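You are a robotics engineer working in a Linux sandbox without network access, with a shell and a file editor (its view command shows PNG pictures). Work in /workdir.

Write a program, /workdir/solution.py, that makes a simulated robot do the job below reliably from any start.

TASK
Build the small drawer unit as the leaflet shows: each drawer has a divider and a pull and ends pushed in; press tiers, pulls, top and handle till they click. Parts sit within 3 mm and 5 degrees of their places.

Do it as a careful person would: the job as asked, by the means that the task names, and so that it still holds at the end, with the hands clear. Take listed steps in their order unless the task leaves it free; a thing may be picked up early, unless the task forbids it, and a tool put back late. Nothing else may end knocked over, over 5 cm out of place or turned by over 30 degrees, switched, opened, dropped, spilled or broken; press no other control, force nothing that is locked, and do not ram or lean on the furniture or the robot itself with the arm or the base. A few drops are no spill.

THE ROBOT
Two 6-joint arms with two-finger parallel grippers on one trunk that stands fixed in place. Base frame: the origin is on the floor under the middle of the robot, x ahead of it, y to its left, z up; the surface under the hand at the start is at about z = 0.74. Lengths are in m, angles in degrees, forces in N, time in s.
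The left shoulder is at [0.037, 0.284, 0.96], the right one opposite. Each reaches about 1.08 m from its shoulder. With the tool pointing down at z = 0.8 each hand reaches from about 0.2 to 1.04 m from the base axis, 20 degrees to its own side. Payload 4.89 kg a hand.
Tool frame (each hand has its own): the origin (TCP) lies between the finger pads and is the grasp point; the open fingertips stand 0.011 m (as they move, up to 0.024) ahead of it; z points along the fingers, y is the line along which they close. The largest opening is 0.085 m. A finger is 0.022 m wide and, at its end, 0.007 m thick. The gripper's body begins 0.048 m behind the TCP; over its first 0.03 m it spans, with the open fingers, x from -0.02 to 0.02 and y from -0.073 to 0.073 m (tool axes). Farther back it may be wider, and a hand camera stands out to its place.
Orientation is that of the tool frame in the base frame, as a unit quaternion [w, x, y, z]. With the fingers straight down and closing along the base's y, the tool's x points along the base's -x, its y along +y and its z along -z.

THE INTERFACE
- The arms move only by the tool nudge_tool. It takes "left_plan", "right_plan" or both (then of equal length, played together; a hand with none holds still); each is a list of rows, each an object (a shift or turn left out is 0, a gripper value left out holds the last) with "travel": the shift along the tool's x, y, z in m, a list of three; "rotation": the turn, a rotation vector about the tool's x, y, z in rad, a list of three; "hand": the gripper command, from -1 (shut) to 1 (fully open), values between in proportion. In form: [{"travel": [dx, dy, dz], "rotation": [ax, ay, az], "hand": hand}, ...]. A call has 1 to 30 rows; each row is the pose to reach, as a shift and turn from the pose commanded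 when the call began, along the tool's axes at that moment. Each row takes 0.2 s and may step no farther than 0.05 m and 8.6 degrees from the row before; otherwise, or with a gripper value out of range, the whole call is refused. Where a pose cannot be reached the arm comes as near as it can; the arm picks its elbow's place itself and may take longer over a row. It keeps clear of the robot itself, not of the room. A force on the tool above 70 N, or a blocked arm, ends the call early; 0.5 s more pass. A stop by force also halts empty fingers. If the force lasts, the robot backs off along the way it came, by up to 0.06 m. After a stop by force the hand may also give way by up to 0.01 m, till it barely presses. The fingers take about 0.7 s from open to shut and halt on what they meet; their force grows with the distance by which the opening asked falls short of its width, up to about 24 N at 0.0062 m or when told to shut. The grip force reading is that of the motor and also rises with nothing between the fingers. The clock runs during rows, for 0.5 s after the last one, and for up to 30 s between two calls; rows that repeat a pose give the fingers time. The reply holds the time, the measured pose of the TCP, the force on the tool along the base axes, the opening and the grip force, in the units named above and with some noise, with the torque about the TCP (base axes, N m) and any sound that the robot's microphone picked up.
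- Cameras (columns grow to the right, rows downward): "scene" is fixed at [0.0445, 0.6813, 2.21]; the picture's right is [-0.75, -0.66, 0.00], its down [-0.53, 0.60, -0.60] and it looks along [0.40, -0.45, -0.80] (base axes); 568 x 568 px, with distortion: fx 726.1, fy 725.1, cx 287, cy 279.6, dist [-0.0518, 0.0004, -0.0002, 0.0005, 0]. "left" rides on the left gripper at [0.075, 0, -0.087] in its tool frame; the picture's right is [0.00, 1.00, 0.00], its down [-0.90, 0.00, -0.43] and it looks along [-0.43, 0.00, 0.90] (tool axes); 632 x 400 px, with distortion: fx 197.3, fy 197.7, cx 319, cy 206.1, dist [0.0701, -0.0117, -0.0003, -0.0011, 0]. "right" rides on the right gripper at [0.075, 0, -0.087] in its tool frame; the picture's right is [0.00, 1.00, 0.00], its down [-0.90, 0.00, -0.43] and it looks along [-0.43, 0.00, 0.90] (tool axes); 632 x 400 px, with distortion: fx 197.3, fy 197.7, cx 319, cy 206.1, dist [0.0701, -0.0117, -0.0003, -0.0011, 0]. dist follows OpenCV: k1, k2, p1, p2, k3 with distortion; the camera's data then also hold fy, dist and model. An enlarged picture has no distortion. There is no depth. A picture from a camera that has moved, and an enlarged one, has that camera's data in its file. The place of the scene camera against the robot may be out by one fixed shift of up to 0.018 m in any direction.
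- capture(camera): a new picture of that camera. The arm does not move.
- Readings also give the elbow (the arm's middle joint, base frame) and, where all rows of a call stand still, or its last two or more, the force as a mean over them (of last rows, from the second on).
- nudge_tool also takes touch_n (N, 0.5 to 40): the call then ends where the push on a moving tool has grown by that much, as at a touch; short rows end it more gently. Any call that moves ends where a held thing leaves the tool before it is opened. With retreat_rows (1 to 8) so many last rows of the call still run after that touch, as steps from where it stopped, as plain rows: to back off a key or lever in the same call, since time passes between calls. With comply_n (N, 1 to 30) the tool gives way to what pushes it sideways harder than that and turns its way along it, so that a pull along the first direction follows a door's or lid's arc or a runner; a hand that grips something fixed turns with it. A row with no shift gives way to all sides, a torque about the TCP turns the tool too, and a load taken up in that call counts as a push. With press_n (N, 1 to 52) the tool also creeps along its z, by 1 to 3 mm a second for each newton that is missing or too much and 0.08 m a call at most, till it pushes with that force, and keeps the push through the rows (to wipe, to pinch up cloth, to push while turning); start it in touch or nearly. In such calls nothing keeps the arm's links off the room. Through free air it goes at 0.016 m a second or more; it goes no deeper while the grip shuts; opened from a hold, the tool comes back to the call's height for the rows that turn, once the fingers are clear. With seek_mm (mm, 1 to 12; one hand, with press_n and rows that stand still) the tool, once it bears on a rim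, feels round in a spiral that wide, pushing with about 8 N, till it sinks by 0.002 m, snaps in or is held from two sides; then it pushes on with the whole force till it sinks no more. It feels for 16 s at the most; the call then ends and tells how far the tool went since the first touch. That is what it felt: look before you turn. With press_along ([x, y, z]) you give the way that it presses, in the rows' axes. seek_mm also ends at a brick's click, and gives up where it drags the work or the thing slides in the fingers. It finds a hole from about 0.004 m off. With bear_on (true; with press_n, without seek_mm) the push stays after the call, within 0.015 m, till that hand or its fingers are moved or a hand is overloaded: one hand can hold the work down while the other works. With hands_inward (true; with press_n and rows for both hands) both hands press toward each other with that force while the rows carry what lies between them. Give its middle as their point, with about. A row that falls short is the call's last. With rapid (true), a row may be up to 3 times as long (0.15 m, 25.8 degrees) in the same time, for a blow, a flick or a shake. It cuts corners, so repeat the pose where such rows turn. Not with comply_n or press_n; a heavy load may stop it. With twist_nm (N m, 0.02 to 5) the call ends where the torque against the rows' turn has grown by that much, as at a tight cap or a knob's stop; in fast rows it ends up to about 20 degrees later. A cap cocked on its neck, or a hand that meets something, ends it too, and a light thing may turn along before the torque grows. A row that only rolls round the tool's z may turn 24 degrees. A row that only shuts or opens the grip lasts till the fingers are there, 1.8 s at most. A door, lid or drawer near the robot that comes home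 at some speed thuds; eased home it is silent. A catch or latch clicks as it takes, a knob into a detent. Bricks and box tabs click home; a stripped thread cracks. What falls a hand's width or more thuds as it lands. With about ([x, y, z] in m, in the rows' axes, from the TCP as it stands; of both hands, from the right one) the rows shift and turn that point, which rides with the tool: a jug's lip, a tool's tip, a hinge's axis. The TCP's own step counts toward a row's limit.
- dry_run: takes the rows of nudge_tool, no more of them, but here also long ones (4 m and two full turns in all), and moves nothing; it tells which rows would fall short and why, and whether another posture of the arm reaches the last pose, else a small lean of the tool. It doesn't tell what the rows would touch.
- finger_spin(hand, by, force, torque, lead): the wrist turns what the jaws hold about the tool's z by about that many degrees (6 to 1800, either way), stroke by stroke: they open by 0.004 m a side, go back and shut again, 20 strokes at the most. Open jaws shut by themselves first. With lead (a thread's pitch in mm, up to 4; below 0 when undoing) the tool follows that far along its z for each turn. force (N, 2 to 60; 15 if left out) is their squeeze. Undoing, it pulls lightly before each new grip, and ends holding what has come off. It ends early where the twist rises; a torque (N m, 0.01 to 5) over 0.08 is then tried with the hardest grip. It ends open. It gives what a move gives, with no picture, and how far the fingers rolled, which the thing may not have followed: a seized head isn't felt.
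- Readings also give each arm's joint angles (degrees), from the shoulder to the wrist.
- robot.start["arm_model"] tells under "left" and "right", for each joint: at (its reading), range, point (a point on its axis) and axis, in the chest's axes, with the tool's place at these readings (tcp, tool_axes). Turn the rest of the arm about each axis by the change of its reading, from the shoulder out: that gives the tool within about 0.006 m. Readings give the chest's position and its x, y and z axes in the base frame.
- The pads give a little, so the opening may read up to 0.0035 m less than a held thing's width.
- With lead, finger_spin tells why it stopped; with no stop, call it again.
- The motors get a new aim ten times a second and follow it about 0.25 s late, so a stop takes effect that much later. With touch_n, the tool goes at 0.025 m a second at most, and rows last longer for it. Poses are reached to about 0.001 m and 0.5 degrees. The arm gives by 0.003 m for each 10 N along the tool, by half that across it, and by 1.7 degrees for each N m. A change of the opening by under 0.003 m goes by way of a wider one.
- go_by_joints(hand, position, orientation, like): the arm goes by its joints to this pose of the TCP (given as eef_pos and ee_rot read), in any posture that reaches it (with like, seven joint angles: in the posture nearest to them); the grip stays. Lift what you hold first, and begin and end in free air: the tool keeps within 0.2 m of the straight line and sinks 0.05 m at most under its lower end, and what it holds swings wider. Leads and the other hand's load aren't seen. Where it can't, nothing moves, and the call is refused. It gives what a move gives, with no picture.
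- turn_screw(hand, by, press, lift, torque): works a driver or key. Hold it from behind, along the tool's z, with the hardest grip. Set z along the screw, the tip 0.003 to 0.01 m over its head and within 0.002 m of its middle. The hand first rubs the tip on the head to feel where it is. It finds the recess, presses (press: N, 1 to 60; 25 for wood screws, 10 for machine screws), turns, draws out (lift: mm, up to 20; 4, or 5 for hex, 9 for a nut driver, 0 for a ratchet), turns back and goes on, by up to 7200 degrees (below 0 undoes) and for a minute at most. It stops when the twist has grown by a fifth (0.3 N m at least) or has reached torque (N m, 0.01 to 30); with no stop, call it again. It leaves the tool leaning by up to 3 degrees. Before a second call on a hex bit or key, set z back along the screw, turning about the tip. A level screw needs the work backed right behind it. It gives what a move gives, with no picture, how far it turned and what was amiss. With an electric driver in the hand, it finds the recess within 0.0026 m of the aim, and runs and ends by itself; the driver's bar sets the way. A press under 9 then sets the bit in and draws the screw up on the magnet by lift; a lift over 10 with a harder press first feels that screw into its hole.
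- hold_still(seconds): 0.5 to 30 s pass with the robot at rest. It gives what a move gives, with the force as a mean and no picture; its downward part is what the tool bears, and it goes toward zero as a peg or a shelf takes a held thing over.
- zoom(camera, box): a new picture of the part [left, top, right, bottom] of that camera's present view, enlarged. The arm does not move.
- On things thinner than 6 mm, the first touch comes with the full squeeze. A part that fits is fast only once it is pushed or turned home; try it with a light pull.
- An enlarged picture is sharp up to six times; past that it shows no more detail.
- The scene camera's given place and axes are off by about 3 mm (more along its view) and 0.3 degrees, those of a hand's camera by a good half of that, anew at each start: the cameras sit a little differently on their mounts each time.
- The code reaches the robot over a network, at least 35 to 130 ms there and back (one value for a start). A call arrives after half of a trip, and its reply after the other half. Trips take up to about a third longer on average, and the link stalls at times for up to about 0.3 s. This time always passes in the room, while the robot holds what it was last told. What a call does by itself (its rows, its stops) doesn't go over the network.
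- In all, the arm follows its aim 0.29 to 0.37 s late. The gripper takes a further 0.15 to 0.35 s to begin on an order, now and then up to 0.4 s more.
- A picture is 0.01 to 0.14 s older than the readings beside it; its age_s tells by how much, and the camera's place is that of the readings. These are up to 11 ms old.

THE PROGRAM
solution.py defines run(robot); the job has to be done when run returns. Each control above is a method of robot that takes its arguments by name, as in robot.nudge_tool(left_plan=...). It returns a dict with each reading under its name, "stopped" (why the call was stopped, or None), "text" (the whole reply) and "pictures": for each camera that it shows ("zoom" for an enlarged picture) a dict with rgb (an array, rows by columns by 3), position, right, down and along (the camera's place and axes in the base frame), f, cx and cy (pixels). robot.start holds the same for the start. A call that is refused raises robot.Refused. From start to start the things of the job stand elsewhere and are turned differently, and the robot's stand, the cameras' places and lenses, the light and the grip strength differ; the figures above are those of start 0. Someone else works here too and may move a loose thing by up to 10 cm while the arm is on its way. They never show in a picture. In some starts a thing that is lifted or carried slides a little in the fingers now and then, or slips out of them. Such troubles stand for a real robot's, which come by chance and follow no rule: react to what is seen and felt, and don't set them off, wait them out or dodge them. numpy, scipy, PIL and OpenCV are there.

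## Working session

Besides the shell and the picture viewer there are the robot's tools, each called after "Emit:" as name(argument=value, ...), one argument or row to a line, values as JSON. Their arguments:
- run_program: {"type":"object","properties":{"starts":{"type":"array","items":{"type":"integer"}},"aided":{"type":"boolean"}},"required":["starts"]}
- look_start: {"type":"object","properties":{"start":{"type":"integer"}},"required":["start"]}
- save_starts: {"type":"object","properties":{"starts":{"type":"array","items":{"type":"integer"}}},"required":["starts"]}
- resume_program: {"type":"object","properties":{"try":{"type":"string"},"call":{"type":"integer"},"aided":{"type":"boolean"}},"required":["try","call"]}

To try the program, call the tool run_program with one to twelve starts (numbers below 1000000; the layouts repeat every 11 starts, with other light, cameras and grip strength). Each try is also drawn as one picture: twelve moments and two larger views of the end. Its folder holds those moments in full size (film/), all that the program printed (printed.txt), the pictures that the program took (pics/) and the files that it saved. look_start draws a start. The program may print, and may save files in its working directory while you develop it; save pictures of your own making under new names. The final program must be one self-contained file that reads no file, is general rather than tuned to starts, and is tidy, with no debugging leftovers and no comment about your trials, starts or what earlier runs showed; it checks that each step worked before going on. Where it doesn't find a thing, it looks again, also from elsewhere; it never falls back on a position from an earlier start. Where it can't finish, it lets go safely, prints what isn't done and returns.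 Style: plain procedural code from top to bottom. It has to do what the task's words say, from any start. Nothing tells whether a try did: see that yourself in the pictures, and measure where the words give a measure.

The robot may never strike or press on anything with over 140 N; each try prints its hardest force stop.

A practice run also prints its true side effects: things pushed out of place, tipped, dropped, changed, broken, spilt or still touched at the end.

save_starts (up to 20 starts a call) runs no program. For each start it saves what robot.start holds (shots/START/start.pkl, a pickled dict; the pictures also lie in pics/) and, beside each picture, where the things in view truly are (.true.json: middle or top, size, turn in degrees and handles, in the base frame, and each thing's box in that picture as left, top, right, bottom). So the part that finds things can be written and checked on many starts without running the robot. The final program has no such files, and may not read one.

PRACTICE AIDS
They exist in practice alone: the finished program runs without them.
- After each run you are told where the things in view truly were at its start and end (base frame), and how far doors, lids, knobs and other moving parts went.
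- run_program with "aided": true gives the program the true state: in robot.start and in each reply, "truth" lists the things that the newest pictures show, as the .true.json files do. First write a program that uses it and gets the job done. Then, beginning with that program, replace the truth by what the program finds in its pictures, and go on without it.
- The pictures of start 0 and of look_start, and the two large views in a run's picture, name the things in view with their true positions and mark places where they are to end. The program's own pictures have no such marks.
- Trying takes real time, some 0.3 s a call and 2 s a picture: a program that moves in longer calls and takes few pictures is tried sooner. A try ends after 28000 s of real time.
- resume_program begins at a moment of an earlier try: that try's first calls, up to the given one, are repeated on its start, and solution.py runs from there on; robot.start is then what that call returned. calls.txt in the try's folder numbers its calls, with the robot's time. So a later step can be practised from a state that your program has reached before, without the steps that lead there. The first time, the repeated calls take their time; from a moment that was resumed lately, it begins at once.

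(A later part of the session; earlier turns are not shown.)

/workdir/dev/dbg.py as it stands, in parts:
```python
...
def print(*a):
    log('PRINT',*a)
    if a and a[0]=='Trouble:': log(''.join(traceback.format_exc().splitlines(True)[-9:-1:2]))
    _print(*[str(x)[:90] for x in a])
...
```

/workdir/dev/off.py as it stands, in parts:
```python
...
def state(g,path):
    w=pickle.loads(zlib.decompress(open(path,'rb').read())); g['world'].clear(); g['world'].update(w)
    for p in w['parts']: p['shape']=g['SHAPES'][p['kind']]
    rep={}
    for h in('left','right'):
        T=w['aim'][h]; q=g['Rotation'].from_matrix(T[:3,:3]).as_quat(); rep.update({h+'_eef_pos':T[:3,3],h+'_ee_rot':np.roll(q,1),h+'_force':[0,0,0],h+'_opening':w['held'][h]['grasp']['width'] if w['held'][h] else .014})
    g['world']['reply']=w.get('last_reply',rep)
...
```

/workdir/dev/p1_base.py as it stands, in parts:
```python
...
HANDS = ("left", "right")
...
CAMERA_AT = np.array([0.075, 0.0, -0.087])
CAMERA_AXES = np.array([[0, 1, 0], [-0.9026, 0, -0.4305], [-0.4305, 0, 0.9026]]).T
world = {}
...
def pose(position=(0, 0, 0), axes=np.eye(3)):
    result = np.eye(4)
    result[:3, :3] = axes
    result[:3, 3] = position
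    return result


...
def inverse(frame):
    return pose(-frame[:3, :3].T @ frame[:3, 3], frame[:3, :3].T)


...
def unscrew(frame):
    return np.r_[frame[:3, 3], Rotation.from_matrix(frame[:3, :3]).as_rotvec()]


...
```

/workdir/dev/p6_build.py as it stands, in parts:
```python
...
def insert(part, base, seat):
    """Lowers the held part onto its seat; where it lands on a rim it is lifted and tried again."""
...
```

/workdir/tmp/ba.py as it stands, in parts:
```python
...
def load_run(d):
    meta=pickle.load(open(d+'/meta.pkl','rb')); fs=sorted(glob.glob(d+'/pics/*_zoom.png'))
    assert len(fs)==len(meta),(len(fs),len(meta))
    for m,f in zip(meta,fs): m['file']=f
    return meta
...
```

```bash
cd /workdir; cat dev/p5_job.py dev/p6_build.py
```

```text
# ------------------------------------------------------- picking and putting

def refit_in_hand(hand, pictures):
    """Finds how the held part really sits in the fingers."""
    part, tool = world["held"][hand], tool_at(hand)
    pads = tool @ pose(0.014 * UP)
    result = fit([part], pictures, pads, (1.2, 0.3, 1.2, 1, 2.5, 0.7))
    if result["edges"] < 0.55:
        result = max(result, fit([part], pictures, pads, (5, 0.4, 5, 2, 10, 1.5)), key=lambda each: each["edges"])
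    if not is_sound(result):
        raise RuntimeError("the %s is not seen in the fingers" % part["name"])
    part["pose"] = result["move"] @ part["pose"]
    part["grip"] = inverse(tool) @ part["pose"]


def guide(hand, places, step=0.003, **options):
    """Takes the held part through the places."""
    path = [world["aim"][hand]]
    for place in places:
        path += straight(path[-1], place @ inverse(world["held"][hand]["grip"]), step, 700 * step)
    return play({hand: path[1:]}, **options)


def pick_up(part, plan):
    hand, grasp, thought = plan["hand"], plan["grasp"], part["pose"]
    travel(hand, lifted(part, thought, thought @ grasp["tool"]), grasp["opening"])
    if not follow(part, [look(hand, [part], 0.02)]):
        raise RuntimeError("the %s is not where it was" % part["name"])
    distance, angle = apart(thought, part["pose"])
    if distance > 0.006 or angle > 5:
        raise RuntimeError("the %s has been moved" % part["name"])
    tool = part["pose"] @ grasp["tool"]
    top = lifted(part, part["pose"], tool)
    if play({hand: straight(world["aim"][hand], top) + straight(top, tool, 0.005)}, touch_n=5):
        raise RuntimeError("the fingers met something on their way to the %s" % part["name"])
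    set_fingers(hand, 0)
    if not max(0.0007, grasp["width"] - 0.0045) < opening_of(hand) < grasp["width"] + 0.003:
        set_fingers(hand, grasp["opening"])
        raise RuntimeError("the fingers did not close on the %s" % part["name"])
    part.update(base=None, grip=inverse(grasp["tool"]), grasp=grasp)
    world["held"][hand] = part
    low = carry(part["pose"], part["shape"]["corners"])[:, 2].min()
    clear = shifted(tool, UP * 0.016)
    if play({hand: straight(tool, clear, 0.004) + straight(clear, shifted(tool, UP * max(0.045, world["table"] + 0.066 - low)), 0.02)}):
        raise RuntimeError("the %s could not be lifted" % part["name"])


def let_go(hand):
    part = world["held"][hand]
    if np.linalg.norm(force_on(hand)) > 2.5:
        go(hand, tool_at(hand), 0.004)
    world["held"][hand] = None
    set_fingers(hand, part["grasp"]["opening"])
    if go(hand, lifted(part, part["pose"], world["aim"][hand]), 0.01):
        raise RuntimeError("the hand could not draw back from the %s" % part["name"])


def set_down(part, place):
    hand = holder_of(part)
    travel(hand, shifted(place, 0.066 * UP) @ inverse(part["grip"]))
    refit_in_hand(hand, [look(hand, [part])])
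    guide(hand, [shifted(place, 0.062 * UP)], 0.01)
    guide(hand, [shifted(place, -0.004 * UP)], 0.004, touch_n=3)
    if abs(part["pose"][2, 3] - place[2, 3]) > 0.006:
        raise RuntimeError("the %s met something above the table" % part["name"])
    let_go(hand)
    part["pose"] = place
    if not follow(part, [look(hand, [part])]):
        raise RuntimeError("the %s does not stand where it was put" % part["name"])


# ------------------------------------------------------------ making room

def outline(shape, place, border=0.0):
    return cv2.convexHull(carry(place, widened(shape, border))[:, :2].astype(np.float32))


def overlap(first, second):
    return cv2.intersectConvexConvex(first, second)[0] > 1e-7


def site_outline(site):
    """The unit's ground, with the room in front that the first drawer needs."""
    return cv2.convexHull(carry(site, [(x, y, 0) for x in (-0.07, 0.07) for y in (-0.125, 0.077)])[:, :2].astype(np.float32))


def free_places(part, keep_out):
    """Places on the table where the part may stand, by how little they cost."""
    shape, taken = part["shape"], [outline(other["shape"], other["pose"]) for other in others_than(part)]
    grid = table_grid(0.015, 0).reshape(-1, 3)
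    reach = np.min([np.linalg.norm(grid[:, :2] - world["arms"][hand]["base"][:2], axis=1) for hand in HANDS], axis=0)
    half = (shape["high"] - shape["low"])[:2].min() / 2
    good = (table_margin(grid) > half + 0.025) & (gap_to_room(grid + 0.01 * UP) > half + 0.01) & (reach < 1.04)
    good &= gap_to_parts(grid + 0.002 * UP, others_than(part), 0.1) > half + 0.012
    options = []
    for point, radius in zip(grid[good], reach[good]):
        for yaw in range(0, 360, 30):
            place = upright(*point, yaw)
            corners = carry(place, shape["corners"])
            rim = outline(shape, place, 0.014)
            if (table_margin(corners).min() > 0.02 and gap_to_room(corners).min() > 0.012
                    and not any(overlap(rim, other) for other in taken + keep_out)):
                crowding = sum(overlap(outline(shape, place, border), other) for border in (0.025, 0.04) for other in taken + keep_out)
                options.append((25 * max(0, radius - 0.84) + 3 * np.linalg.norm(point - part["pose"][:3, 3]) + 0.25 * crowding
                                + 20 * max(0, 0.06 - table_margin(corners).min())
                                + abs(wrapped(yaw - yaw_of(part["pose"]))) / 300, place))
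    return sorted(options, key=lambda option: option[0])


def park(part, keep_out, then=lambda moved: True):
    """Moves a part to a free place on the table, one at which then(part) holds."""
    options, hand = free_places(part, keep_out), holder_of(part)
    for _ in range(12):
        best = options[:400]
        plan = plan_move(part, [place for _, place in best], extra=[2 * cost for cost, _ in best]) if best else None
        if plan is None:
            options = options[400:]
        elif then(dict(part, pose=plan["place"])):
            if not hand:
                pick_up(part, plan)
            return set_down(part, plan["place"])
        else:
            options = [(cost, place) for cost, place in options
                       if apart(place, plan["place"])[0] > 0.04 or apart(place, plan["place"])[1] > 45]
    raise RuntimeError("there is no place for the %s" % part["name"])


def in_the_way(site):
    return [part for part in others_than(named("grey tier"), *world["held"].values())
            if not part["placed"] and part["kind"] != "rack" and part["base"] is None
            and overlap(outline(part["shape"], part["pose"]), site_outline(site))]


def choose_site():
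    """Where to build: near both arms, away from the table's edge, with few parts in the way."""
    rack, options = named("rack"), []
    for x in np.arange(0.66, 0.851, 0.01):
        for y in np.arange(-0.12, 0.121, 0.01):
            site = upright(x, y, world["table"], -90)
            corners = carry(site, SHAPES["tier"]["corners"])
            far = max(np.linalg.norm(site[:2, 3] - world["arms"][hand]["base"][:2]) for hand in HANDS)
            margin = table_margin(corners).min()
            if (margin > 0.03 and far < 0.89 and gap_to_room(corners).min() > 0.02
                    and (rack["pose"] is None or not overlap(outline(rack["shape"], rack["pose"], 0.02), site_outline(site)))):
                options.append((len(in_the_way(site)) + 20 * max(0, far - 0.81) + 20 * max(0, 0.08 - margin), site))
    if not options:
        raise RuntimeError("there is no room to build")
    return min(options, key=lambda option: option[0])[1]
# ------------------------------------------------------------------ joining

# Where each kind of part sits on its base, and how far above that it first meets the base.
SEATS = {"drawer": (0, -0.001, 0.003), "pull": (0, -0.06957, 0.018), "divider": (0, 0.0121, 0.0024),
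         "tier": (0, 0, 0.044), "tray": (0, 0, 0.044), "handle": (0, 0, 0.0043)}
RIMS = {"drawer": 0.047, "pull": 0.018, "divider": 0.034, "tier": 0.006, "tray": 0.006, "handle": 0.009}
PRESS_SPOTS = {"pull": (0, 0.006, 0.018), "tier": (0, 0, 0.003), "tray": (0, 0, 0.003), "handle": (0, 0, 0.0404)}
SEARCH = [(0, 0), (0, 0), (0, 0), (0, 0.9), (0, -0.9), (0.9, 0), (-0.9, 0), (1, 1), (-1, -1), (1, -1), (-1, 1)]


def way_in(kind):
    """Where a part is lowered, from its seat: a drawer comes down further forward, and then slides in."""
    return pose((0, -0.02 * (kind == "drawer"), 0))


def descent(kind):
    """The poses through which a part is lowered. A drawer leans, so that one edge finds its wall first."""
    if kind != "drawer":
        return [pose(-0.002 * UP)]
    edge = [(42.5, 50, 6), (42.5, 36, 6), (46, 36, 6), (46, 36, 0), (45, 30, 0), (45, -2, 0)]
    return [pose((x * MM, 0, z * MM), turn((0, 1, 0), lean)) @ pose((-0.045, 0, 0)) for x, z, lean in edge]


def plan_joining(part, base, steepest=35):
    place = base["pose"] @ pose(SEATS[part["kind"]])
    places = [place, place @ pose(axes=turn(UP, 180))] if part["kind"] in SYMMETRIC else [place]
    return plan_move(part, places, steepest, way_in(part["kind"]))


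def insert(part, base, seat):
    """Lowers the held part onto its seat; where it lands on a rim it is lifted and tried again."""
    hand, entry = holder_of(part), seat @ way_in(part["kind"])
    gate = pose((RIMS[part["kind"]] + 0.005) * UP)
    travel(hand, shifted(base["pose"] @ entry @ gate, 0.022 * UP) @ inverse(part["grip"]))
    watch(OTHER[hand], [part, base])
    for attempt, (x, y) in enumerate(SEARCH):
        if attempt % 2 == 0:
            pictures = [look(hand, [part]), look(OTHER[hand], [part, base])]
            refit_in_hand(hand, pictures)
            if not follow(base, pictures):
                raise RuntimeError("the %s is not where it was" % base["name"])
            if plan_joining(part, base) is None:
                raise RuntimeError("the %s sits badly in the fingers" % part["name"])
        aim = base["pose"] @ entry @ pose((x * MM, y * MM, 0))
        clicks = world["clicks"]
        if guide(hand, [shifted(aim @ gate, 0.022 * UP * (attempt == 0)), aim @ gate], 0.004):
            raise RuntimeError("the %s was stopped above its seat" % part["name"])
        guide(hand, [aim @ step for step in descent(part["kind"])], 0.0025, touch_n=3)
        if opening_of(hand) < 0.0007:
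            raise RuntimeError("the %s has left the fingers" % part["name"])
        height = part["pose"][2, 3] - aim[2, 3]
        if height < 0.0035 or world["clicks"] > clicks:
            break
        guide(hand, [shifted(part["pose"], (gate[2, 3] - height + 0.002) * UP)], 0.004)
    else:
        raise RuntimeError("the %s does not go onto its seat" % part["name"])
    if part["kind"] == "drawer":
        guide(hand, [base["pose"] @ place @ pose((0, MM, MM)) for place in (entry, seat)], touch_n=4)
    let_go(hand)


def fingertip_plan(spot, ways):
    """The best hand, and its pose, for the shut fingertips to touch a spot while they point one of the ways."""
    options = []
    for hand in HANDS:
        for axes in ways:
            tool = pose(spot - axes[:, 2] * tip_ahead(0), axes)
            near = tool @ pose(-0.012 * UP)
            cost = max(strain(hand, tool), strain(hand, shifted(near, 0.06 * UP)))
            if np.isfinite(cost) and clearance(near, 0, others_than()) > 0.003:
                distance, angle = apart(world["aim"][hand], near)
                options.append((cost + 5 * distance + angle / 200, hand, tool))
    if not options:
        raise RuntimeError("the fingertips can't get there")
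    return min(options, key=lambda option: option[0])[1:]


def press(part):
    """Presses a part down with the shut fingertips, ever harder, till it clicks."""
    hand, tool = fingertip_plan(carry(part["pose"], PRESS_SPOTS[part["kind"]]),
                                [tool_axes(yaw_of(part["pose"]) + yaw, tilt) for yaw in (0, 90, 180, 270) for tilt in (0,)])
    above, clicks = shifted(tool, 0.06 * UP), world["clicks"]
    travel(hand, above, 0)
    go(hand, shifted(tool, 0.008 * UP), 0.012, touch_n=5)
    for depth in (3, 6, 10, 15, 20, 25):
        if go(hand, shifted(tool, -depth * MM * UP), 0.002) or world["clicks"] > clicks:
            break
    play({hand: straight(world["aim"][hand], shifted(tool, 0.004 * UP), 0.003) + straight(tool, above, 0.015)})
    return hand


def inspect(part, base, seat, hand):
    """Looks how a part lies on its base. Returns how far that is from its seat, in m and degrees."""
    pictures = [look(hand, [part]), look(OTHER[hand], [part, base])]
    follow(base, pictures)
    result = {"edges": 0.0}
    for height in (0, RIMS[part["kind"]]):
        place = base["pose"] @ seat @ pose(height * UP)
        if result["edges"] < 0.62:
            other = fit([dict(part, pose=place)], pictures, pose(carry(place, part["shape"]["middle"])), (1.2, 1.2, 1.5, 1.5, 1.5, 1))
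            result = max(result, dict(other, place=other["move"] @ place), key=lambda each: each["edges"])
    if not is_sound(result):
        raise RuntimeError("the %s is not seen on its seat" % part["name"])
    mount(part, base, inverse(base["pose"]) @ result["place"])
    return apart(seat, part["seat"])


def join(part, base, plan):
    hand, seat = plan["hand"], inverse(base["pose"]) @ plan["place"]
    if not holder_of(part):
        pick_up(part, plan)
    clicks = world["clicks"]
    insert(part, base, seat)
    distance, angle = inspect(part, base, seat, hand)
    clicking = part["kind"] in PRESS_SPOTS
    if clicking and world["clicks"] == clicks and distance < 0.004:
        distance, angle = inspect(part, base, seat, press(part))
    if clicking and world["clicks"] == clicks:
        raise RuntimeError("the %s has not clicked" % part["name"])
    if distance > 0.004 or angle > 4:
        raise RuntimeError("the %s does not sit right" % part["name"])
    part.update(placed=True, fast=clicking)
    if part["kind"] == "drawer":
        seat = upright(*part["seat"][:2, 3], seat[2, 3], yaw_of(part["seat"]))
    mount(part, base, seat)


def push_in(drawer):
    """Pushes a drawer home by its pull."""
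    front = drawer["base"]["pose"]
    inward = front[:3, 1]
    knob = carry(drawer["pose"] @ pose(SEATS["pull"]), (0, -0.012, 0.009))
    hand, tool = fingertip_plan(knob - 0.006 * inward - 0.006 * UP,
                                [tool_axes(yaw_of(front) + 90, tilt) for tilt in (45, 55)])
    back = shifted(tool, -0.02 * inward)
    out = SEATS["drawer"][1] - drawer["seat"][1, 3]
    travel(hand, shifted(back, -0.02 * inward), 0)
    go(hand, back, 0.005)
    go(hand, shifted(tool, (out + 0.002) * inward), 0.002, touch_n=6)
    go(hand, shifted(back, -0.02 * inward), 0.005)


def drawers_out():
    """Looks at the front of the unit. Returns the drawers that are not pushed in."""
    drawers = [part for part in world["parts"] if part["kind"] == "drawer" and part["placed"]]
    pulls = [part for part in world["parts"] if part["kind"] == "pull" and part["placed"]]
    rest()
    for hand in HANDS:
        watch(hand, pulls, 0.3)
    pictures = [look(hand, drawers + pulls, 0.02) for hand in HANDS]
    for drawer in drawers:
        if not follow(drawer, pictures):
            raise RuntimeError("the %s is not seen in the unit" % drawer["name"])
    return [drawer for drawer in drawers if SEATS["drawer"][1] - drawer["seat"][1, 3] > 0.9 * MM]


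# ------------------------------------------------------------------ the job

def still_to_do():
    """The leaflet's steps that are left: the name or kind of each part, and the part that it goes onto."""
    def fitted(kind, base):
        return next((part for part in world["parts"] if part["kind"] == kind and part["placed"]
                     and base is not None and part["base"] is base), None)

    steps, base = [], None
    for name in ("grey tier", "purple tier", "yellow tier", "top tray", "handle"):
        part = named(name)
        steps += [] if part["placed"] else [(name, base)]
        if part["kind"] == "tier":
            drawer = fitted("drawer", part)
            steps += [(kind, onto) for kind, onto in (("drawer", part), ("pull", drawer), ("divider", drawer))
                      if fitted(kind, onto) is None]
        base = part
    return steps


def lay_foundation():
    """Clears a site and sets the grey tier on it, one move at a time."""
    grey = named("grey tier")
    if "site" not in world:
        world["site"] = choose_site()
    site = world["site"]
    blockers = in_the_way(site)
    if blockers:
        return park(grey if holder_of(grey) else blockers[0], [site_outline(site)])
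    plan = plan_move(grey, [site])
    if plan is None:
        return park(grey, [], lambda moved: plan_move(moved, [site]))
    if not holder_of(grey):
        pick_up(grey, plan)
    set_down(grey, site)
    grey["placed"] = True


def advance(wanted, base):
    """Makes one move toward the next step."""
    parts = [part for part in others_than() if wanted in (part["name"], part["kind"]) and not part["placed"]]
    parts = [part for part in parts if holder_of(part) or part["base"] is base is not None] or parts
    if not parts:
        raise RuntimeError("no %s is to be seen" % wanted)
    site = named("grey tier")["pose"] if base is not None else world.get("site")
    keep_out = [] if site is None else [site_outline(site)]
    for load in world["held"].values():
        if load is not None and all(load is not part for part in parts):
            return park(load, keep_out)
    if base is None:
        return lay_foundation()
    plans = [(plan_joining(part, base), part) for part in parts]
    plans = sorted((each for each in plans if each[0]), key=lambda each: each[0]["cost"])
    if plans:
        return join(plans[0][1], base, plans[0][0])
    blockers = in_the_way(site)
    if blockers and not holder_of(parts[0]):
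        return park(blockers[0], keep_out)
    return park(parts[0], keep_out, lambda moved: plan_joining(moved, base))


def rest():
    """Takes both hands up and out of the way."""
    for hand in sorted(HANDS, key=lambda each: -world["aim"][each][2, 3]):
        travel(hand, resting_tool(hand))


def recover():
    """After a step went wrong: backs off, and finds out where everything is now."""
    for hand, part in world["held"].items():
        if part is not None and opening_of(hand) < 0.0007:
            world["held"][hand] = part["pose"] = None
    for hand in HANDS:
        tool = tool_at(hand)
        if clearance(tool, opening_of(hand), others_than(world["held"][hand]), world["held"][hand]) < 0.015:
            go(hand, within_reach(hand, shifted(tool, 0.06 * UP)), 0.006, touch_n=20)
    rest()
    map_obstacles(survey())


def run(robot):
    begin(robot)
    list_parts()
    pictures = survey()
    pictures += overview(CLOSE_VIEWS)
    calibrate(pictures)
    map_obstacles(pictures)
    work(robot)


def work(robot):
    troubles, pushes, shaken = 0, 0, False
    while troubles < 6:
        try:
            if shaken:
                recover()
                shaken = False
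            steps = still_to_do()
            if steps:
                advance(*steps[0])
                continue
            drawers = drawers_out()
            if not drawers or pushes > 2:
                break
            pushes += 1
            for drawer in drawers:
                push_in(drawer)
        except (RuntimeError, robot.Refused) as trouble:
            print("Trouble:", trouble)
            troubles, shaken = troubles + 1, True
    rest()
    print("Not done:" if still_to_do() else "Done.", ", ".join(name for name, _ in still_to_do()))
```

```bash
cd /workdir; cat dev/dbg.py dev/build.py dev/full.py dev/off.py dev/sub.py tmp/sum.py tmp/ba.py tmp/mont.py
```

```text
# ---- development harness
import pickle,time,traceback,re,base64,zlib
_log=open('log.txt','w'); _n=[RESUME_CALL]; _t0=time.time()
def log(*a):
    _log.write(' '.join(str(x) for x in a)+'\n'); _log.flush()
def r1(v,k=1,n=1): return np.round(np.asarray(v,float)*k,n).tolist()
def show(T): return r1(T[:3,3],1000)+r1(np.degrees(unscrew(T)[3:]),1,2)
class Spy:
    def __init__(s,robot): s.r=robot; s.start=robot.start; s.Refused=robot.Refused
    def __getattr__(s,name):
        f=getattr(s.r,name)
        def call(**k):
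            rep=f(**k); _n[0]+=1
            if 'truth' in rep: _truth[:]=[rep['truth']]
            if name!='zoom':
                hands=[h for h in HANDS if h+'_plan' in k]; t=rep['text']
                snd=' '.join(l for l in t.split('\n') if 'sound' in l.lower() or 'heard' in l.lower())
                log('#%d t%.1f'%(_n[0],rep['clock']),*['%s[%d] %s F%s o%.1f'%(h[0],len(k[h+'_plan']),r1(rep[h+'_eef_pos'],1000),r1(rep.get(h+'_mean force',rep[h+'_force'])),1000*rep[h+'_opening']) for h in hands],
                    {a:b for a,b in k.items() if 'plan' not in a} or '',('STOP:'+rep['stopped'][:110]) if rep['stopped'] else '',snd)
            return rep
        return call
_truth=[]
def save_state(tag):
    w={k:v for k,v in world.items() if k not in('robot','reply')}
    w['last_reply']={k:v for k,v in world['reply'].items() if k not in('pictures','truth')}
    w['lens']={h:dict(v,rgb=np.zeros(v['rgb'].shape,np.uint8)) for h,v in w['lens'].items()}
    open('state_%03d.pkl'%_n[0],'wb').write(zlib.compress(pickle.dumps(w))); log('== state',_n[0],tag,'real %.0f'%(time.time()-_t0))
def load_state(robot):
    world.update(pickle.loads(zlib.decompress(base64.b64decode(RESUME_STATE)))); world.update(robot=robot,reply=robot.start)
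    for p in world['parts']: p['shape']=SHAPES[p['kind']]
_fit=fit; _quiet=[0]; _k=[0]
def fit(parts,pictures,frame,spread,rough=False):
    r=_fit(parts,pictures,frame,spread,rough)
    if not _quiet[0]:
        _k[0]+=1; d=inverse(frame)@r['move']@frame
        log('  fit%d'%_k[0],'+'.join(p['name'] for p in parts),[p['hand'][0] for p in pictures],'e%.2f c%.2f'%(r['edges'],r['colour']),[len(p[1]) for p in r['pairs']],show(d))
        ims=[]
        for pic in pictures[:3]:
            im=(255*(pic['rgb']/255.)**.7).astype(np.uint8)[...,::-1].copy()
            P,uv,n=edge_samples(parts,r['move'],pic,2)
            if len(P)>1:
                st,pl=edge_peaks(pic,uv,n,3)
                for p,o in zip(uv,(st*np.exp(-.5*(pl/.8)**2)).max(1)): cv2.circle(im,tuple(np.round(p*4).astype(int)),2,(0,255,0) if o>.35 else (0,0,255),-1,cv2.LINE_AA,2)
            ims.append(cv2.resize(im,(632,400)))
        cv2.imwrite('fit%03d.jpg'%_k[0],np.hstack(ims),[1,85])
    return r
def _hush(f):
    def g(*a,**k):
        _quiet[0]+=1
        try: return f(*a,**k)
        finally: _quiet[0]-=1
    return g
best_pose=_hush(best_pose); calibrate=_hush(calibrate)

_snap=snap; _meta=[]
def snap(hand,box):
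    p=_snap(hand,box); _meta.append(dict({k:v for k,v in p.items() if k!='rgb'},call=_n[0],parts=[(q['name'],q['pose']) for q in world['parts']])); pickle.dump(_meta,open('meta.pkl','wb')); return p
_print=print
def print(*a):
    log('PRINT',*a)
    if a and a[0]=='Trouble:': log(''.join(traceback.format_exc().splitlines(True)[-9:-1:2]))
    _print(*[str(x)[:90] for x in a])
def _wrap(name,pre,post=None):
    f=globals()[name]
    def g(*a,**k):
        if pre: log('>>',name,pre(*a,**k))
        r=f(*a,**k)
        if post: log('<<',name,post(r,*a,**k))
        return r
    globals()[name]=g
def _adv(w,b):
    save_state(w); return w
_wrap('advance',_adv)
_wrap('pick_up',lambda p,pl:(p['name'],pl['hand'],'tilt',pl['grasp']['tilt'],'w',round(pl['grasp']['width']*1000,1),r1(pl['grasp']['tool'][:3,3],1000,0),round(float(pl['cost']),1)))
_wrap('set_down',lambda p,pl:(p['name'],show(pl)))
_wrap('press',lambda p:p['name'])
_wrap('push_in',lambda p:(p['name'],show(p['seat'])))
_wrap('inspect',None,lambda r,p,b,s,h:(p['name'],show(inverse(s)@p['seat'])))
_wrap('refit_in_hand',None,lambda r,h,pics:show(world['held'][h]['grip']@world['held'][h]['grasp']['tool']))
_wrap('drawers_out',None,lambda r:[show(p['seat']) for p in world['parts'] if p['kind']=='drawer'])
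_wrap('survey',lambda:'',lambda r:[(p['name'],None if p['pose'] is None else r1(p['pose'][:3,3],1000,0)+[round(yaw_of(p['pose']))]) for p in mounted_on(None)])
_wrap('recover',lambda:save_state('recover'))
_wrap('guide',None,lambda r,h,places,*a,**k:show(inverse(places[-1])@world['held'][h]['pose']) if world['held'][h] else '')
_best=best_pose
def best_pose(part,pictures,poses):
    r=_best(part,pictures,poses); log('  best',part['name'],len(poses),'q%.2f'%r[1]); return r
import sys,base64,glob
# usage: build.py tail [try call]
parts=['p1_base','p2_see','p3_move','p4_find','p5_job','p6_build']
import os
s='\n\n'.join(open(f'/workdir/dev/{p}.py').read() for p in parts if os.path.exists(f'/workdir/dev/{p}.py'))
if sys.argv[1]!='final':
    st='None'; call=0
    if len(sys.argv)>2:
        call=int(sys.argv[3]); st=repr(base64.b64encode(open(glob.glob(f'/workdir/runs/{sys.argv[2]}*/state_{call:03d}.pkl')[0],'rb').read()).decode())
    s+=f'\n\nRESUME_CALL={call}\nRESUME_STATE={st}\n'+open('/workdir/dev/dbg.py').read()+open(f'/workdir/dev/{sys.argv[1]}.py').read()
open('/workdir/solution.py','w').write(s); compile(s,'s','exec')
_run=run
def run(robot):
    robot=Spy(robot)
    try:
        if RESUME_STATE: load_state(robot); work(robot)
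        else: _run(robot)
    except Exception: log(traceback.format_exc()); _print('CRASH')
    log('== end real %.0f'%(time.time()-_t0))
# offline helpers
import sys,pickle,json,glob,numpy as np,cv2
def load_code(*parts):
    g={}
    exec(compile(''.join(open(f'/workdir/dev/{p}.py').read()+'\n\n' for p in parts),'code','exec'),g)
    return g
def truth(s):
    t=json.load(open(f'/workdir/shots/{s%11}/pics/000_scene.true.json'))['things']
    for c in('left','right'):
        for u in json.load(open(f'/workdir/shots/{s%11}/pics/000_{c}.true.json'))['things']:
            if not any(v['name']==u['name'] and np.allclose(v['centre'],u['centre'],atol=.002) for v in t): t.append(u)
    return t
class Fake:
    def __init__(s,start): s.start=start
def survey(g,s):
    d=pickle.load(open(f'/workdir/runs/007_start{s}/survey.pkl','rb'))
    g['begin'](Fake(d['start'])); return d['pics']
def overlay(g,pic,parts,k=2,gamma=.7):
    im=cv2.resize((255*(pic['rgb']/255.)**gamma).astype(np.uint8)[...,::-1],None,fx=k,fy=k,interpolation=cv2.INTER_CUBIC).copy()
    for part in parts:
        if part['pose'] is None: continue
        P,uv,n=g['edge_samples']([part],np.eye(4),pic,1)
        if len(P)<2: continue
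        st,pl=g['edge_peaks'](pic,uv,n,3); a=(st*np.exp(-.5*(pl/.8)**2)).max(1)
        for p,o in zip(uv,a):
            cv2.circle(im,tuple(np.round(((p+.5)*k-.5)*4).astype(int)),3,(0,255,0) if o>.35 else (0,0,255),-1,cv2.LINE_AA,2)
    return im
def mont(ims,n,out='/workdir/tmp/a.png'):
    h=max(i.shape[0] for i in ims); w=max(i.shape[1] for i in ims)
    W=np.zeros((h*((len(ims)+n-1)//n),w*n,3),np.uint8)
    for j,im in enumerate(ims):
        if im.ndim==2: im=np.dstack([im]*3)
        W[h*(j//n):h*(j//n)+im.shape[0],w*(j%n):w*(j%n)+im.shape[1]]=im
    cv2.imwrite(out,W)
def plan_view(g,w,title='',extra=(),k=380):
    A=g['AREA']; h=(w['room']==0).sum(2)
    im=np.dstack([np.clip(h*3+(h>0)*40,0,255),(w['margin']>0)*70,(w['margin']>0)*70]).astype(np.uint8)
    im=cv2.resize(im,None,fx=k*.005,fy=k*.005,interpolation=cv2.INTER_NEAREST)
    C=dict(yellow=(0,220,220),purple=(220,0,160),grey=(170,170,170),white=(255,255,255),teal=(120,220,0),wood=(0,110,200))
    def px(P): return np.round((P[:,1::-1]-(A[2],A[0]))*k*4).astype(np.int32)
    for p in list(w['parts'])+list(extra):
        if p['pose'] is None: continue
        c=C.get(p['colour'],(0,0,255))
        cv2.polylines(im,[cv2.convexHull(px(g['carry'](p['pose'],p['shape']['corners'])))],True,c,1,cv2.LINE_AA,2)
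        if p['kind'] in('tier','drawer','pull'): cv2.polylines(im,[px(g['carry'](p['pose'],[(0,0,0),(0,-.04,0)]))],False,c,1,cv2.LINE_AA,2)
    for y in(-.42,.42): cv2.circle(im,tuple(map(int,px(np.array([[.06,y,0]]))[0])),int(.925*k*4),(0,160,0),1,cv2.LINE_AA,2)
    cv2.putText(im,title,(3,18),0,.6,(0,0,255),2); return im
import zlib
def state(g,path):
    w=pickle.loads(zlib.decompress(open(path,'rb').read())); g['world'].clear(); g['world'].update(w)
    for p in w['parts']: p['shape']=g['SHAPES'][p['kind']]
    rep={}
    for h in('left','right'):
        T=w['aim'][h]; q=g['Rotation'].from_matrix(T[:3,:3]).as_quat(); rep.update({h+'_eef_pos':T[:3,3],h+'_ee_rot':np.roll(q,1),h+'_force':[0,0,0],h+'_opening':w['held'][h]['grasp']['width'] if w['held'][h] else .014})
    g['world']['reply']=w.get('last_reply',rep)
def runpic(g,f,hand,opening=.085):
    p=json.load(open(f[:-4]+'.json')); p['rgb']=cv2.imread(f)[...,::-1].copy()
    U,_,V=np.linalg.svd(np.array([p['right'],p['down'],p['along']]).T); p['given']=g['pose'](p['position'],U@V); p['hand']=hand
    p['grippers']=[(p['given']@g['inverse'](g['pose'](g['CAMERA_AT'],g['CAMERA_AXES'])),opening)]; return p

ALL=('p1_base','p2_see','p3_move','p4_find','p5_job','p6_build')
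def sub(f,a,b):
    s=open('/workdir/dev/'+f).read(); assert a in s,(f,a); open('/workdir/dev/'+f,'w').write(s.replace(a,b))
def cut(f,a,z,b):
    s=open('/workdir/dev/'+f).read(); i=s.index(a); j=s.index(z,i+1) if z else len(s); open('/workdir/dev/'+f,'w').write(s[:i]+b+s[j:])
import sys,re,glob,ast
# one line per move
for d in sorted(sum((glob.glob(f'/workdir/runs/{a}*') for a in sys.argv[1:] if not a.startswith('-')),[])):
    L=open(d+'/log.txt').read().split('\n'); print('##',d.split('/')[-1],L[-2][:40]); out=[]; cur=None
    for l in L:
        if l.startswith('== state'): call=l.split()[2]
        if l.startswith(('>> advance','>> recover','>> push_in')): cur=dict(t='@'+call+' '+l[3:].replace('advance ','')[:50],e=[],n=0,x=''); out.append(cur)
        if cur is None: continue
        if l.startswith('>> pick_up'): a=ast.literal_eval(l[11:]); cur['t']+=' [%s %s t%d w%g]'%(a[0],a[1][0],a[3],a[5])
        m=re.match(r'  fit\d+ (.*) \[.*\] e([\d.]+) c([\d.]+)',l)
        if m: cur['e'].append((float(m[2]),float(m[3])))
        if l.startswith('<< refit_in_hand'):
            v=ast.literal_eval(l[17:])
            if max(map(abs,v[:3]))>2.5 or max(map(abs,v[3:]))>1.5: cur['x']+=' SLID'+str(v)
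        if "'touch_n': 3" in l: cur['n']+=1
        if 'heard' in l: cur['x']+=' '+l[l.index('heard:')+7:]
        if 'STOP:' in l and 'changed by as much' not in l: cur['x']+=' '+l.split()[0]+l[l.index('STOP:'):][:90]
        if l.startswith('>> press'): cur['x']+=' PRESS'
        if l.startswith('>> set_down'): cur['x']+=' down'+str([round(v) for v in ast.literal_eval(l[12:])[1][:2]])
        if l.startswith('<< inspect'): v=ast.literal_eval(l[11:])[1]; cur['x']+=' ok' if max(map(abs,v))<1.2 else ' off'+str(v)
        if l.startswith('PRINT'): cur['x']+=' !'+l[6:]
        if l.startswith('<< drawers_out'): cur['x']+=' out'+str([round(-1-v[1],1) for v in ast.literal_eval(l[15:])])
        if l.startswith('<< survey'): cur['x']+=' lost'+str([n for n,p in ast.literal_eval(l[10:]) if p is None])
    for c in out:
        plain=c['n']<=1 and c['x'].strip() in('ok','snap ok') and min(c['e'])[0]>.5
        if '-a' in sys.argv or not plain: print(c['t'],'n%d'%c['n'],'e%.2f c%.2f'%(min(c['e'])[0],min(v for _,v in c['e'])) if c['e'] else '',c['x'])
import sys; sys.path.insert(0,'dev')
from off import *
g=load_code(*ALL); globals().update(g)
def load_run(d):
    meta=pickle.load(open(d+'/meta.pkl','rb')); fs=sorted(glob.glob(d+'/pics/*_zoom.png'))
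    assert len(fs)==len(meta),(len(fs),len(meta))
    for m,f in zip(meta,fs): m['file']=f
    return meta
def pic(m): return dict(m,rgb=cv2.imread(m['file'])[...,::-1].copy())
if __name__=='__main__':
  d=sys.argv[1]; meta=load_run(d); states=sorted(glob.glob(d+'/state_*.pkl')); calls=[int(s[-7:-4]) for s in states]
  groups=[]
  for i in range(14,len(meta)-1):
    a,b=meta[i],meta[i+1]
    if b['call']==a['call']+1 and a['hand']!=b['hand']:
        k=max(j for j,c in enumerate(calls) if c<=a['call']); state(g,states[k])
        for p,(n,T) in zip(world['parts'],a['parts']): p['pose']=T
        grey=named('grey tier'); G=with_riders(grey,grey['pose'],True); P=[]
        for m in(a,b):
            r=fit_standing(G,[pic(m)],1.2,.6)
            if r['edges']>.5 and len(r['pairs'][0][1])>150: q,pts,sp,ac=r['pairs'][0]; P.append((m,pts[::3],sp[::3],ac[::3]))
        if len(P)==2: groups.append((centre_of(grey),P))
  print(len(groups),'pairs; table',world['table']); m0={h:world['mount'][h].copy() for h in HANDS}; U=np.r_[[MM]*3,[np.radians(.1)]*3]
  print('mount',[np.round(m0[h]/U,1).tolist() for h in HANDS])
  def res(v,free):
    world['mount']={h:m0[h]+free*U*v[6*k:6*k+6] for k,h in enumerate(HANDS)}; out=[v[:13]*.3]
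    for (c,P),(x,y,w) in zip(groups,v[13:].reshape(-1,3)):
        M=pose(c+MM*np.r_[x,y,free*v[12]],turn(UP,w))@pose(-c)
        out+=[((pixels(m,carry(M,pts))-sp)*ac).sum(1) for m,pts,sp,ac in P]
    return np.concatenate(out)
  for free in(0,1):
    r=least_squares(res,np.zeros(13+3*len(groups)),loss='soft_l1',f_scale=.4,args=(free,),max_nfev=15)
    print('rms',np.sqrt((r.fun**2).mean()).round(3),np.round(r.x[:6],1),np.round(r.x[6:12],1),np.round(r.x[12],2))
import sys
from PIL import Image
out=sys.argv[1]; n=int(sys.argv[2]); fs=sys.argv[3:]
ims=[Image.open(f).convert('RGB') for f in fs]
w=max(i.width for i in ims); h=max(i.height for i in ims)
W=Image.new('RGB',(w*n,h*((len(ims)+n-1)//n)))
for j,im in enumerate(ims): W.paste(im,(w*(j%n),h*(j//n)))
W.save(out)
```

```bash
cd /workdir; python tmp/sum.py 018 -a; ls runs/018_start1 | grep -v -e fit -e state; ls runs/018_start1/pics | wc -l; cat runs/018_start1/pics/$(ls runs/018_start1/pics | grep zoom.json | sed -n 30p)
```

```text
## 018_start1 == end real 1187
@21 grey tier [yellow tier l t25 w3] n1 e0.57 c0.96  down[1065, 345]
@33 grey tier [grey tier r t5 w3] n1 e0.62 c0.79  down[740, -20]
@45 drawer [drawer 3 r t0 w2.4] n2 e0.22 c0.63  off[-0.2, -1.6, -0.1, -0.24, -0.37, 0.36]
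@62 pull [pull 2 r t0 w24] n1 e0.60 c0.37  snap ok
@77 divider [divider 1 l t0 w2.9] n3 e0.45 c0.65  SLID[0.1, -0.3, -3.0, -1.47, 0.4, 0.04] off[0.0, 0.4, 0.4, 1.61, 0.11, 0.26]
@100 purple tier [purple tier l t0 w3] n1 e0.61 c0.66  snap off[1.0, -0.2, 1.2, 0.11, -0.13, -0.02]
@114 drawer [drawer 2 r t0 w2.4] n2 e0.58 c0.62  ok
@133 pull [pull 1 r t0 w24] n1 e0.56 c0.54  snap ok
@150 divider [divider 2 l t0 w2.9] n1 e0.44 c0.73  off[0.2, -0.4, 1.4, 0.96, 0.73, 0.55]
@165 yellow tier [yellow tier l t25 w3] n1 e0.61 c0.69  snap ok
@180 drawer [drawer 1 r t0 w2.4] n1 e0.76 c1.00  down[750, -225]
@192 drawer [drawer 1 r t0 w2.4] n2 e0.56 c0.68  ok
@210 pull [pull 3 r t15 w24] n3 e0.26 c0.29  snap off[-1.8, -0.1, 0.7, -0.17, -0.33, -0.49]
@233 divider [divider 3 l t0 w2.9] n8 e0.42 c0.78  SLID[-2.1, -0.4, -1.2, -1.65, -0.19, 0.23] SLID[-2.4, -0.4, -1.3, -1.57, -0.02, 0.25] SLID[-2.3, -0.3, -1.6, -1.72, 0.23, 0.08] SLID[-2.0, -0.3, -1.4, -1.73, 0.34, 0.04] off[-1.0, -1.3, 2.2, 0.61, 1.08, 0.93]
@275 top tray [top tray l t0 w3] n2 e0.66 c0.53  off[0.1, -0.6, 1.8, -0.18, 0.21, 0.06] PRESS snap ok
@301 handle [handle l t15 w10.6] n10 e0.50 c0.76  snap ok out[0.0, 0.0, 2.8]
@301 push_in ('drawer 3', [0.0, -3.8, 3.0, 0.0, 0.0, -0 n0 e0.64 c0.67  out[-1.0, -0.8, -0.6] !Done. 
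## 018_start5 == end real 991
@21 grey tier [grey tier r t0 w3] n1 e0.73 c0.81  down[740, -60]
@33 drawer [drawer 1 r t0 w2.4] n2 e0.57 c0.66  ok
@51 pull [pull 2 r t0 w24] n1 e0.56 c0.58  snap ok
@66 divider [divider 3 l t0 w2.9] n2 e0.57 c0.72  ok
@84 purple tier [purple tier l t0 w3] n1 e0.58 c0.67  off[1.1, -0.1, 1.4, 0.03, -0.0, -0.07] PRESS snap ok
@106 drawer [drawer 2 r t0 w2.4] n2 e0.66 c0.67  ok
@124 pull [pull 1 r t0 w24] n1 e0.46 c0.60  snap ok
@139 divider [divider 2 l t0 w2.9] n1 e0.47 c0.73  off[-0.8, 0.5, 0.9, 1.58, 0.58, 0.72]
@154 yellow tier [yellow tier l t0 w3] n1 e0.70 c0.68  snap ok
@169 drawer [drawer 3 r t0 w2.4] n1 e0.81 c1.00  down[855, -225]
@181 drawer [drawer 3 r t0 w2.4] n2 e0.62 c0.72  ok
@199 pull [pull 3 r t25 w24] n1 e0.46 c0.63  snap ok
@216 divider [divider 1 l t0 w2.9] n1 e0.49 c0.70  ok
@231 top tray [top tray l t0 w3] n7 e0.63 c0.62  off[-0.4, -0.0, 2.0, 0.08, 0.07, 0.08] PRESS snap ok
@278 handle [handle l t0 w10.6] n3 e0.52 c0.71  SLID[-0.9, -0.6, 0.9, -1.53, 1.29, -0.22] SLID[-0.9, -0.7, 1.3, -1.82, 1.78, -0.17] ok PRESS snap ok out[0.4, 0.5, -0.6] !Done. 
calls.txt
film
film.png
log.txt
meta.pkl
pics
printed.txt
solution.py
230
{"position": [0.8277, 0.1915, 0.9906], "right": [0.8683, -0.496, 0.0001], "down": [-0.3161, -0.5533, 0.7707], "along": [-0.3822, -0.6692, -0.6373], "f": 751.7, "cx": 254.7, "cy": 301.1, "age_s": 0.022}
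```

```bash
cd /workdir; cat > tmp/c1.py <<'E'
import sys; sys.path.insert(0,'tmp')
from ba import *
for d in ('runs/018_start1','runs/018_start5'):
  meta=load_run(d)
  for h in HANDS:
    D=[]
    for m in meta:
        if m['hand']!=h: continue
        U,_,V=np.linalg.svd(np.array([m['right'],m['down'],m['along']]).T)
        G=pose(m['position'],U@V); s=unscrew(inverse(m['tools'][h]@pose(CAMERA_AT,CAMERA_AXES))@G); D.append(np.r_[s[:3]*1000,np.degrees(s[3:])])
    D=np.array(D); print(d,h,len(D),D.mean(0).round(3),D.std(0).round(3))
  print([(m['f'],m['cx'],m['cy']) for m in meta[:2]+meta[20:24]])
  state(g,sorted(glob.glob(d+'/state_*.pkl'))[0]); print({h:{k:v for k,v in world['lens'][h].items() if k not in('rgb','position','right','down','along')} for h in HANDS}, world['table'], {h:np.round(np.r_[world['mount'][h][:3]*1000,np.degrees(world['mount'][h][3:])],2) for h in HANDS})
E
python tmp/c1.py; grep -n "" runs/018_start1/calls.txt | sed -n 1,8p
```

```text
runs/018_start1 left 55 [-0.385  0.303  0.392  0.01   0.04  -0.041] [1.439 1.163 0.625 0.054 0.05  0.044]
runs/018_start1 right 57 [-0.525  0.198 -0.069  0.001  0.04  -0.043] [0.628 0.729 0.425 0.053 0.049 0.046]
[(342.4, 315.0, 337.1), (342.4, 315.0, 337.1), (441.6, 527.0, 195.8), (357.7, 544.8, 127.2), (673.0, 323.5, 216.4), (523.8, 556.0, 196.7)]
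{'left': {'f': 197.3, 'cx': 319.0, 'cy': 206.1, 'fy': 197.7, 'dist': array([ 0.0701, -0.0117, -0.0003, -0.0011,  0.    ]), 'model': 'radial', 'age_s': 0.027}, 'right': {'f': 197.3, 'cx': 319.0, 'cy': 206.1, 'fy': 197.7, 'dist': array([ 0.0701, -0.0117, -0.0003, -0.0011,  0.    ]), 'model': 'radial', 'age_s': 0.041}} 0.7392816563179079 {'left': array([-1.45,  1.81,  1.8 , -0.14, -0.09,  0.1 ]), 'right': array([-2.22,  1.99, -0.35, -0.14,  0.07,  0.26])}
runs/018_start5 left 48 [-0.368  0.251  0.36   0.014 -0.005 -0.014] [1.343 1.347 0.786 0.069 0.062 0.047]
runs/018_start5 right 53 [-0.605 -0.275 -0.323  0.064  0.008  0.016] [0.634 0.67  0.423 0.058 0.056 0.043]
[(342.4, 315.0, 337.1), (342.4, 315.0, 337.1), (523.8, 551.1, 194.1), (687.0, 308.8, 288.5), (827.2, 319.5, 212.7), (719.7, 320.8, 62.2)]
{'left': {'f': 197.3, 'cx': 319.0, 'cy': 206.1, 'fy': 197.7, 'dist': array([ 0.0701, -0.0117, -0.0003, -0.0011,  0.    ]), 'model': 'radial', 'age_s': 0.022}, 'right': {'f': 197.3, 'cx': 319.0, 'cy': 206.1, 'fy': 197.7, 'dist': array([ 0.0701, -0.0117, -0.0003, -0.0011,  0.    ]), 'model': 'radial', 'age_s': 0.046}} 0.7398955157696658 {'left': array([ 1.34,  0.13,  0.26,  0.04,  0.05, -0.01]), 'right': array([-1.74, -0.69, -0.88,  0.05,  0.01, -0.13])}
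1:1 3.0 s nudge_tool
2:2 3.1 s zoom
3:3 3.3 s zoom
4:4 5.2 s nudge_tool
5:5 5.4 s zoom
6:6 5.5 s zoom
7:7 8.1 s nudge_tool
8:8 8.3 s zoom
```

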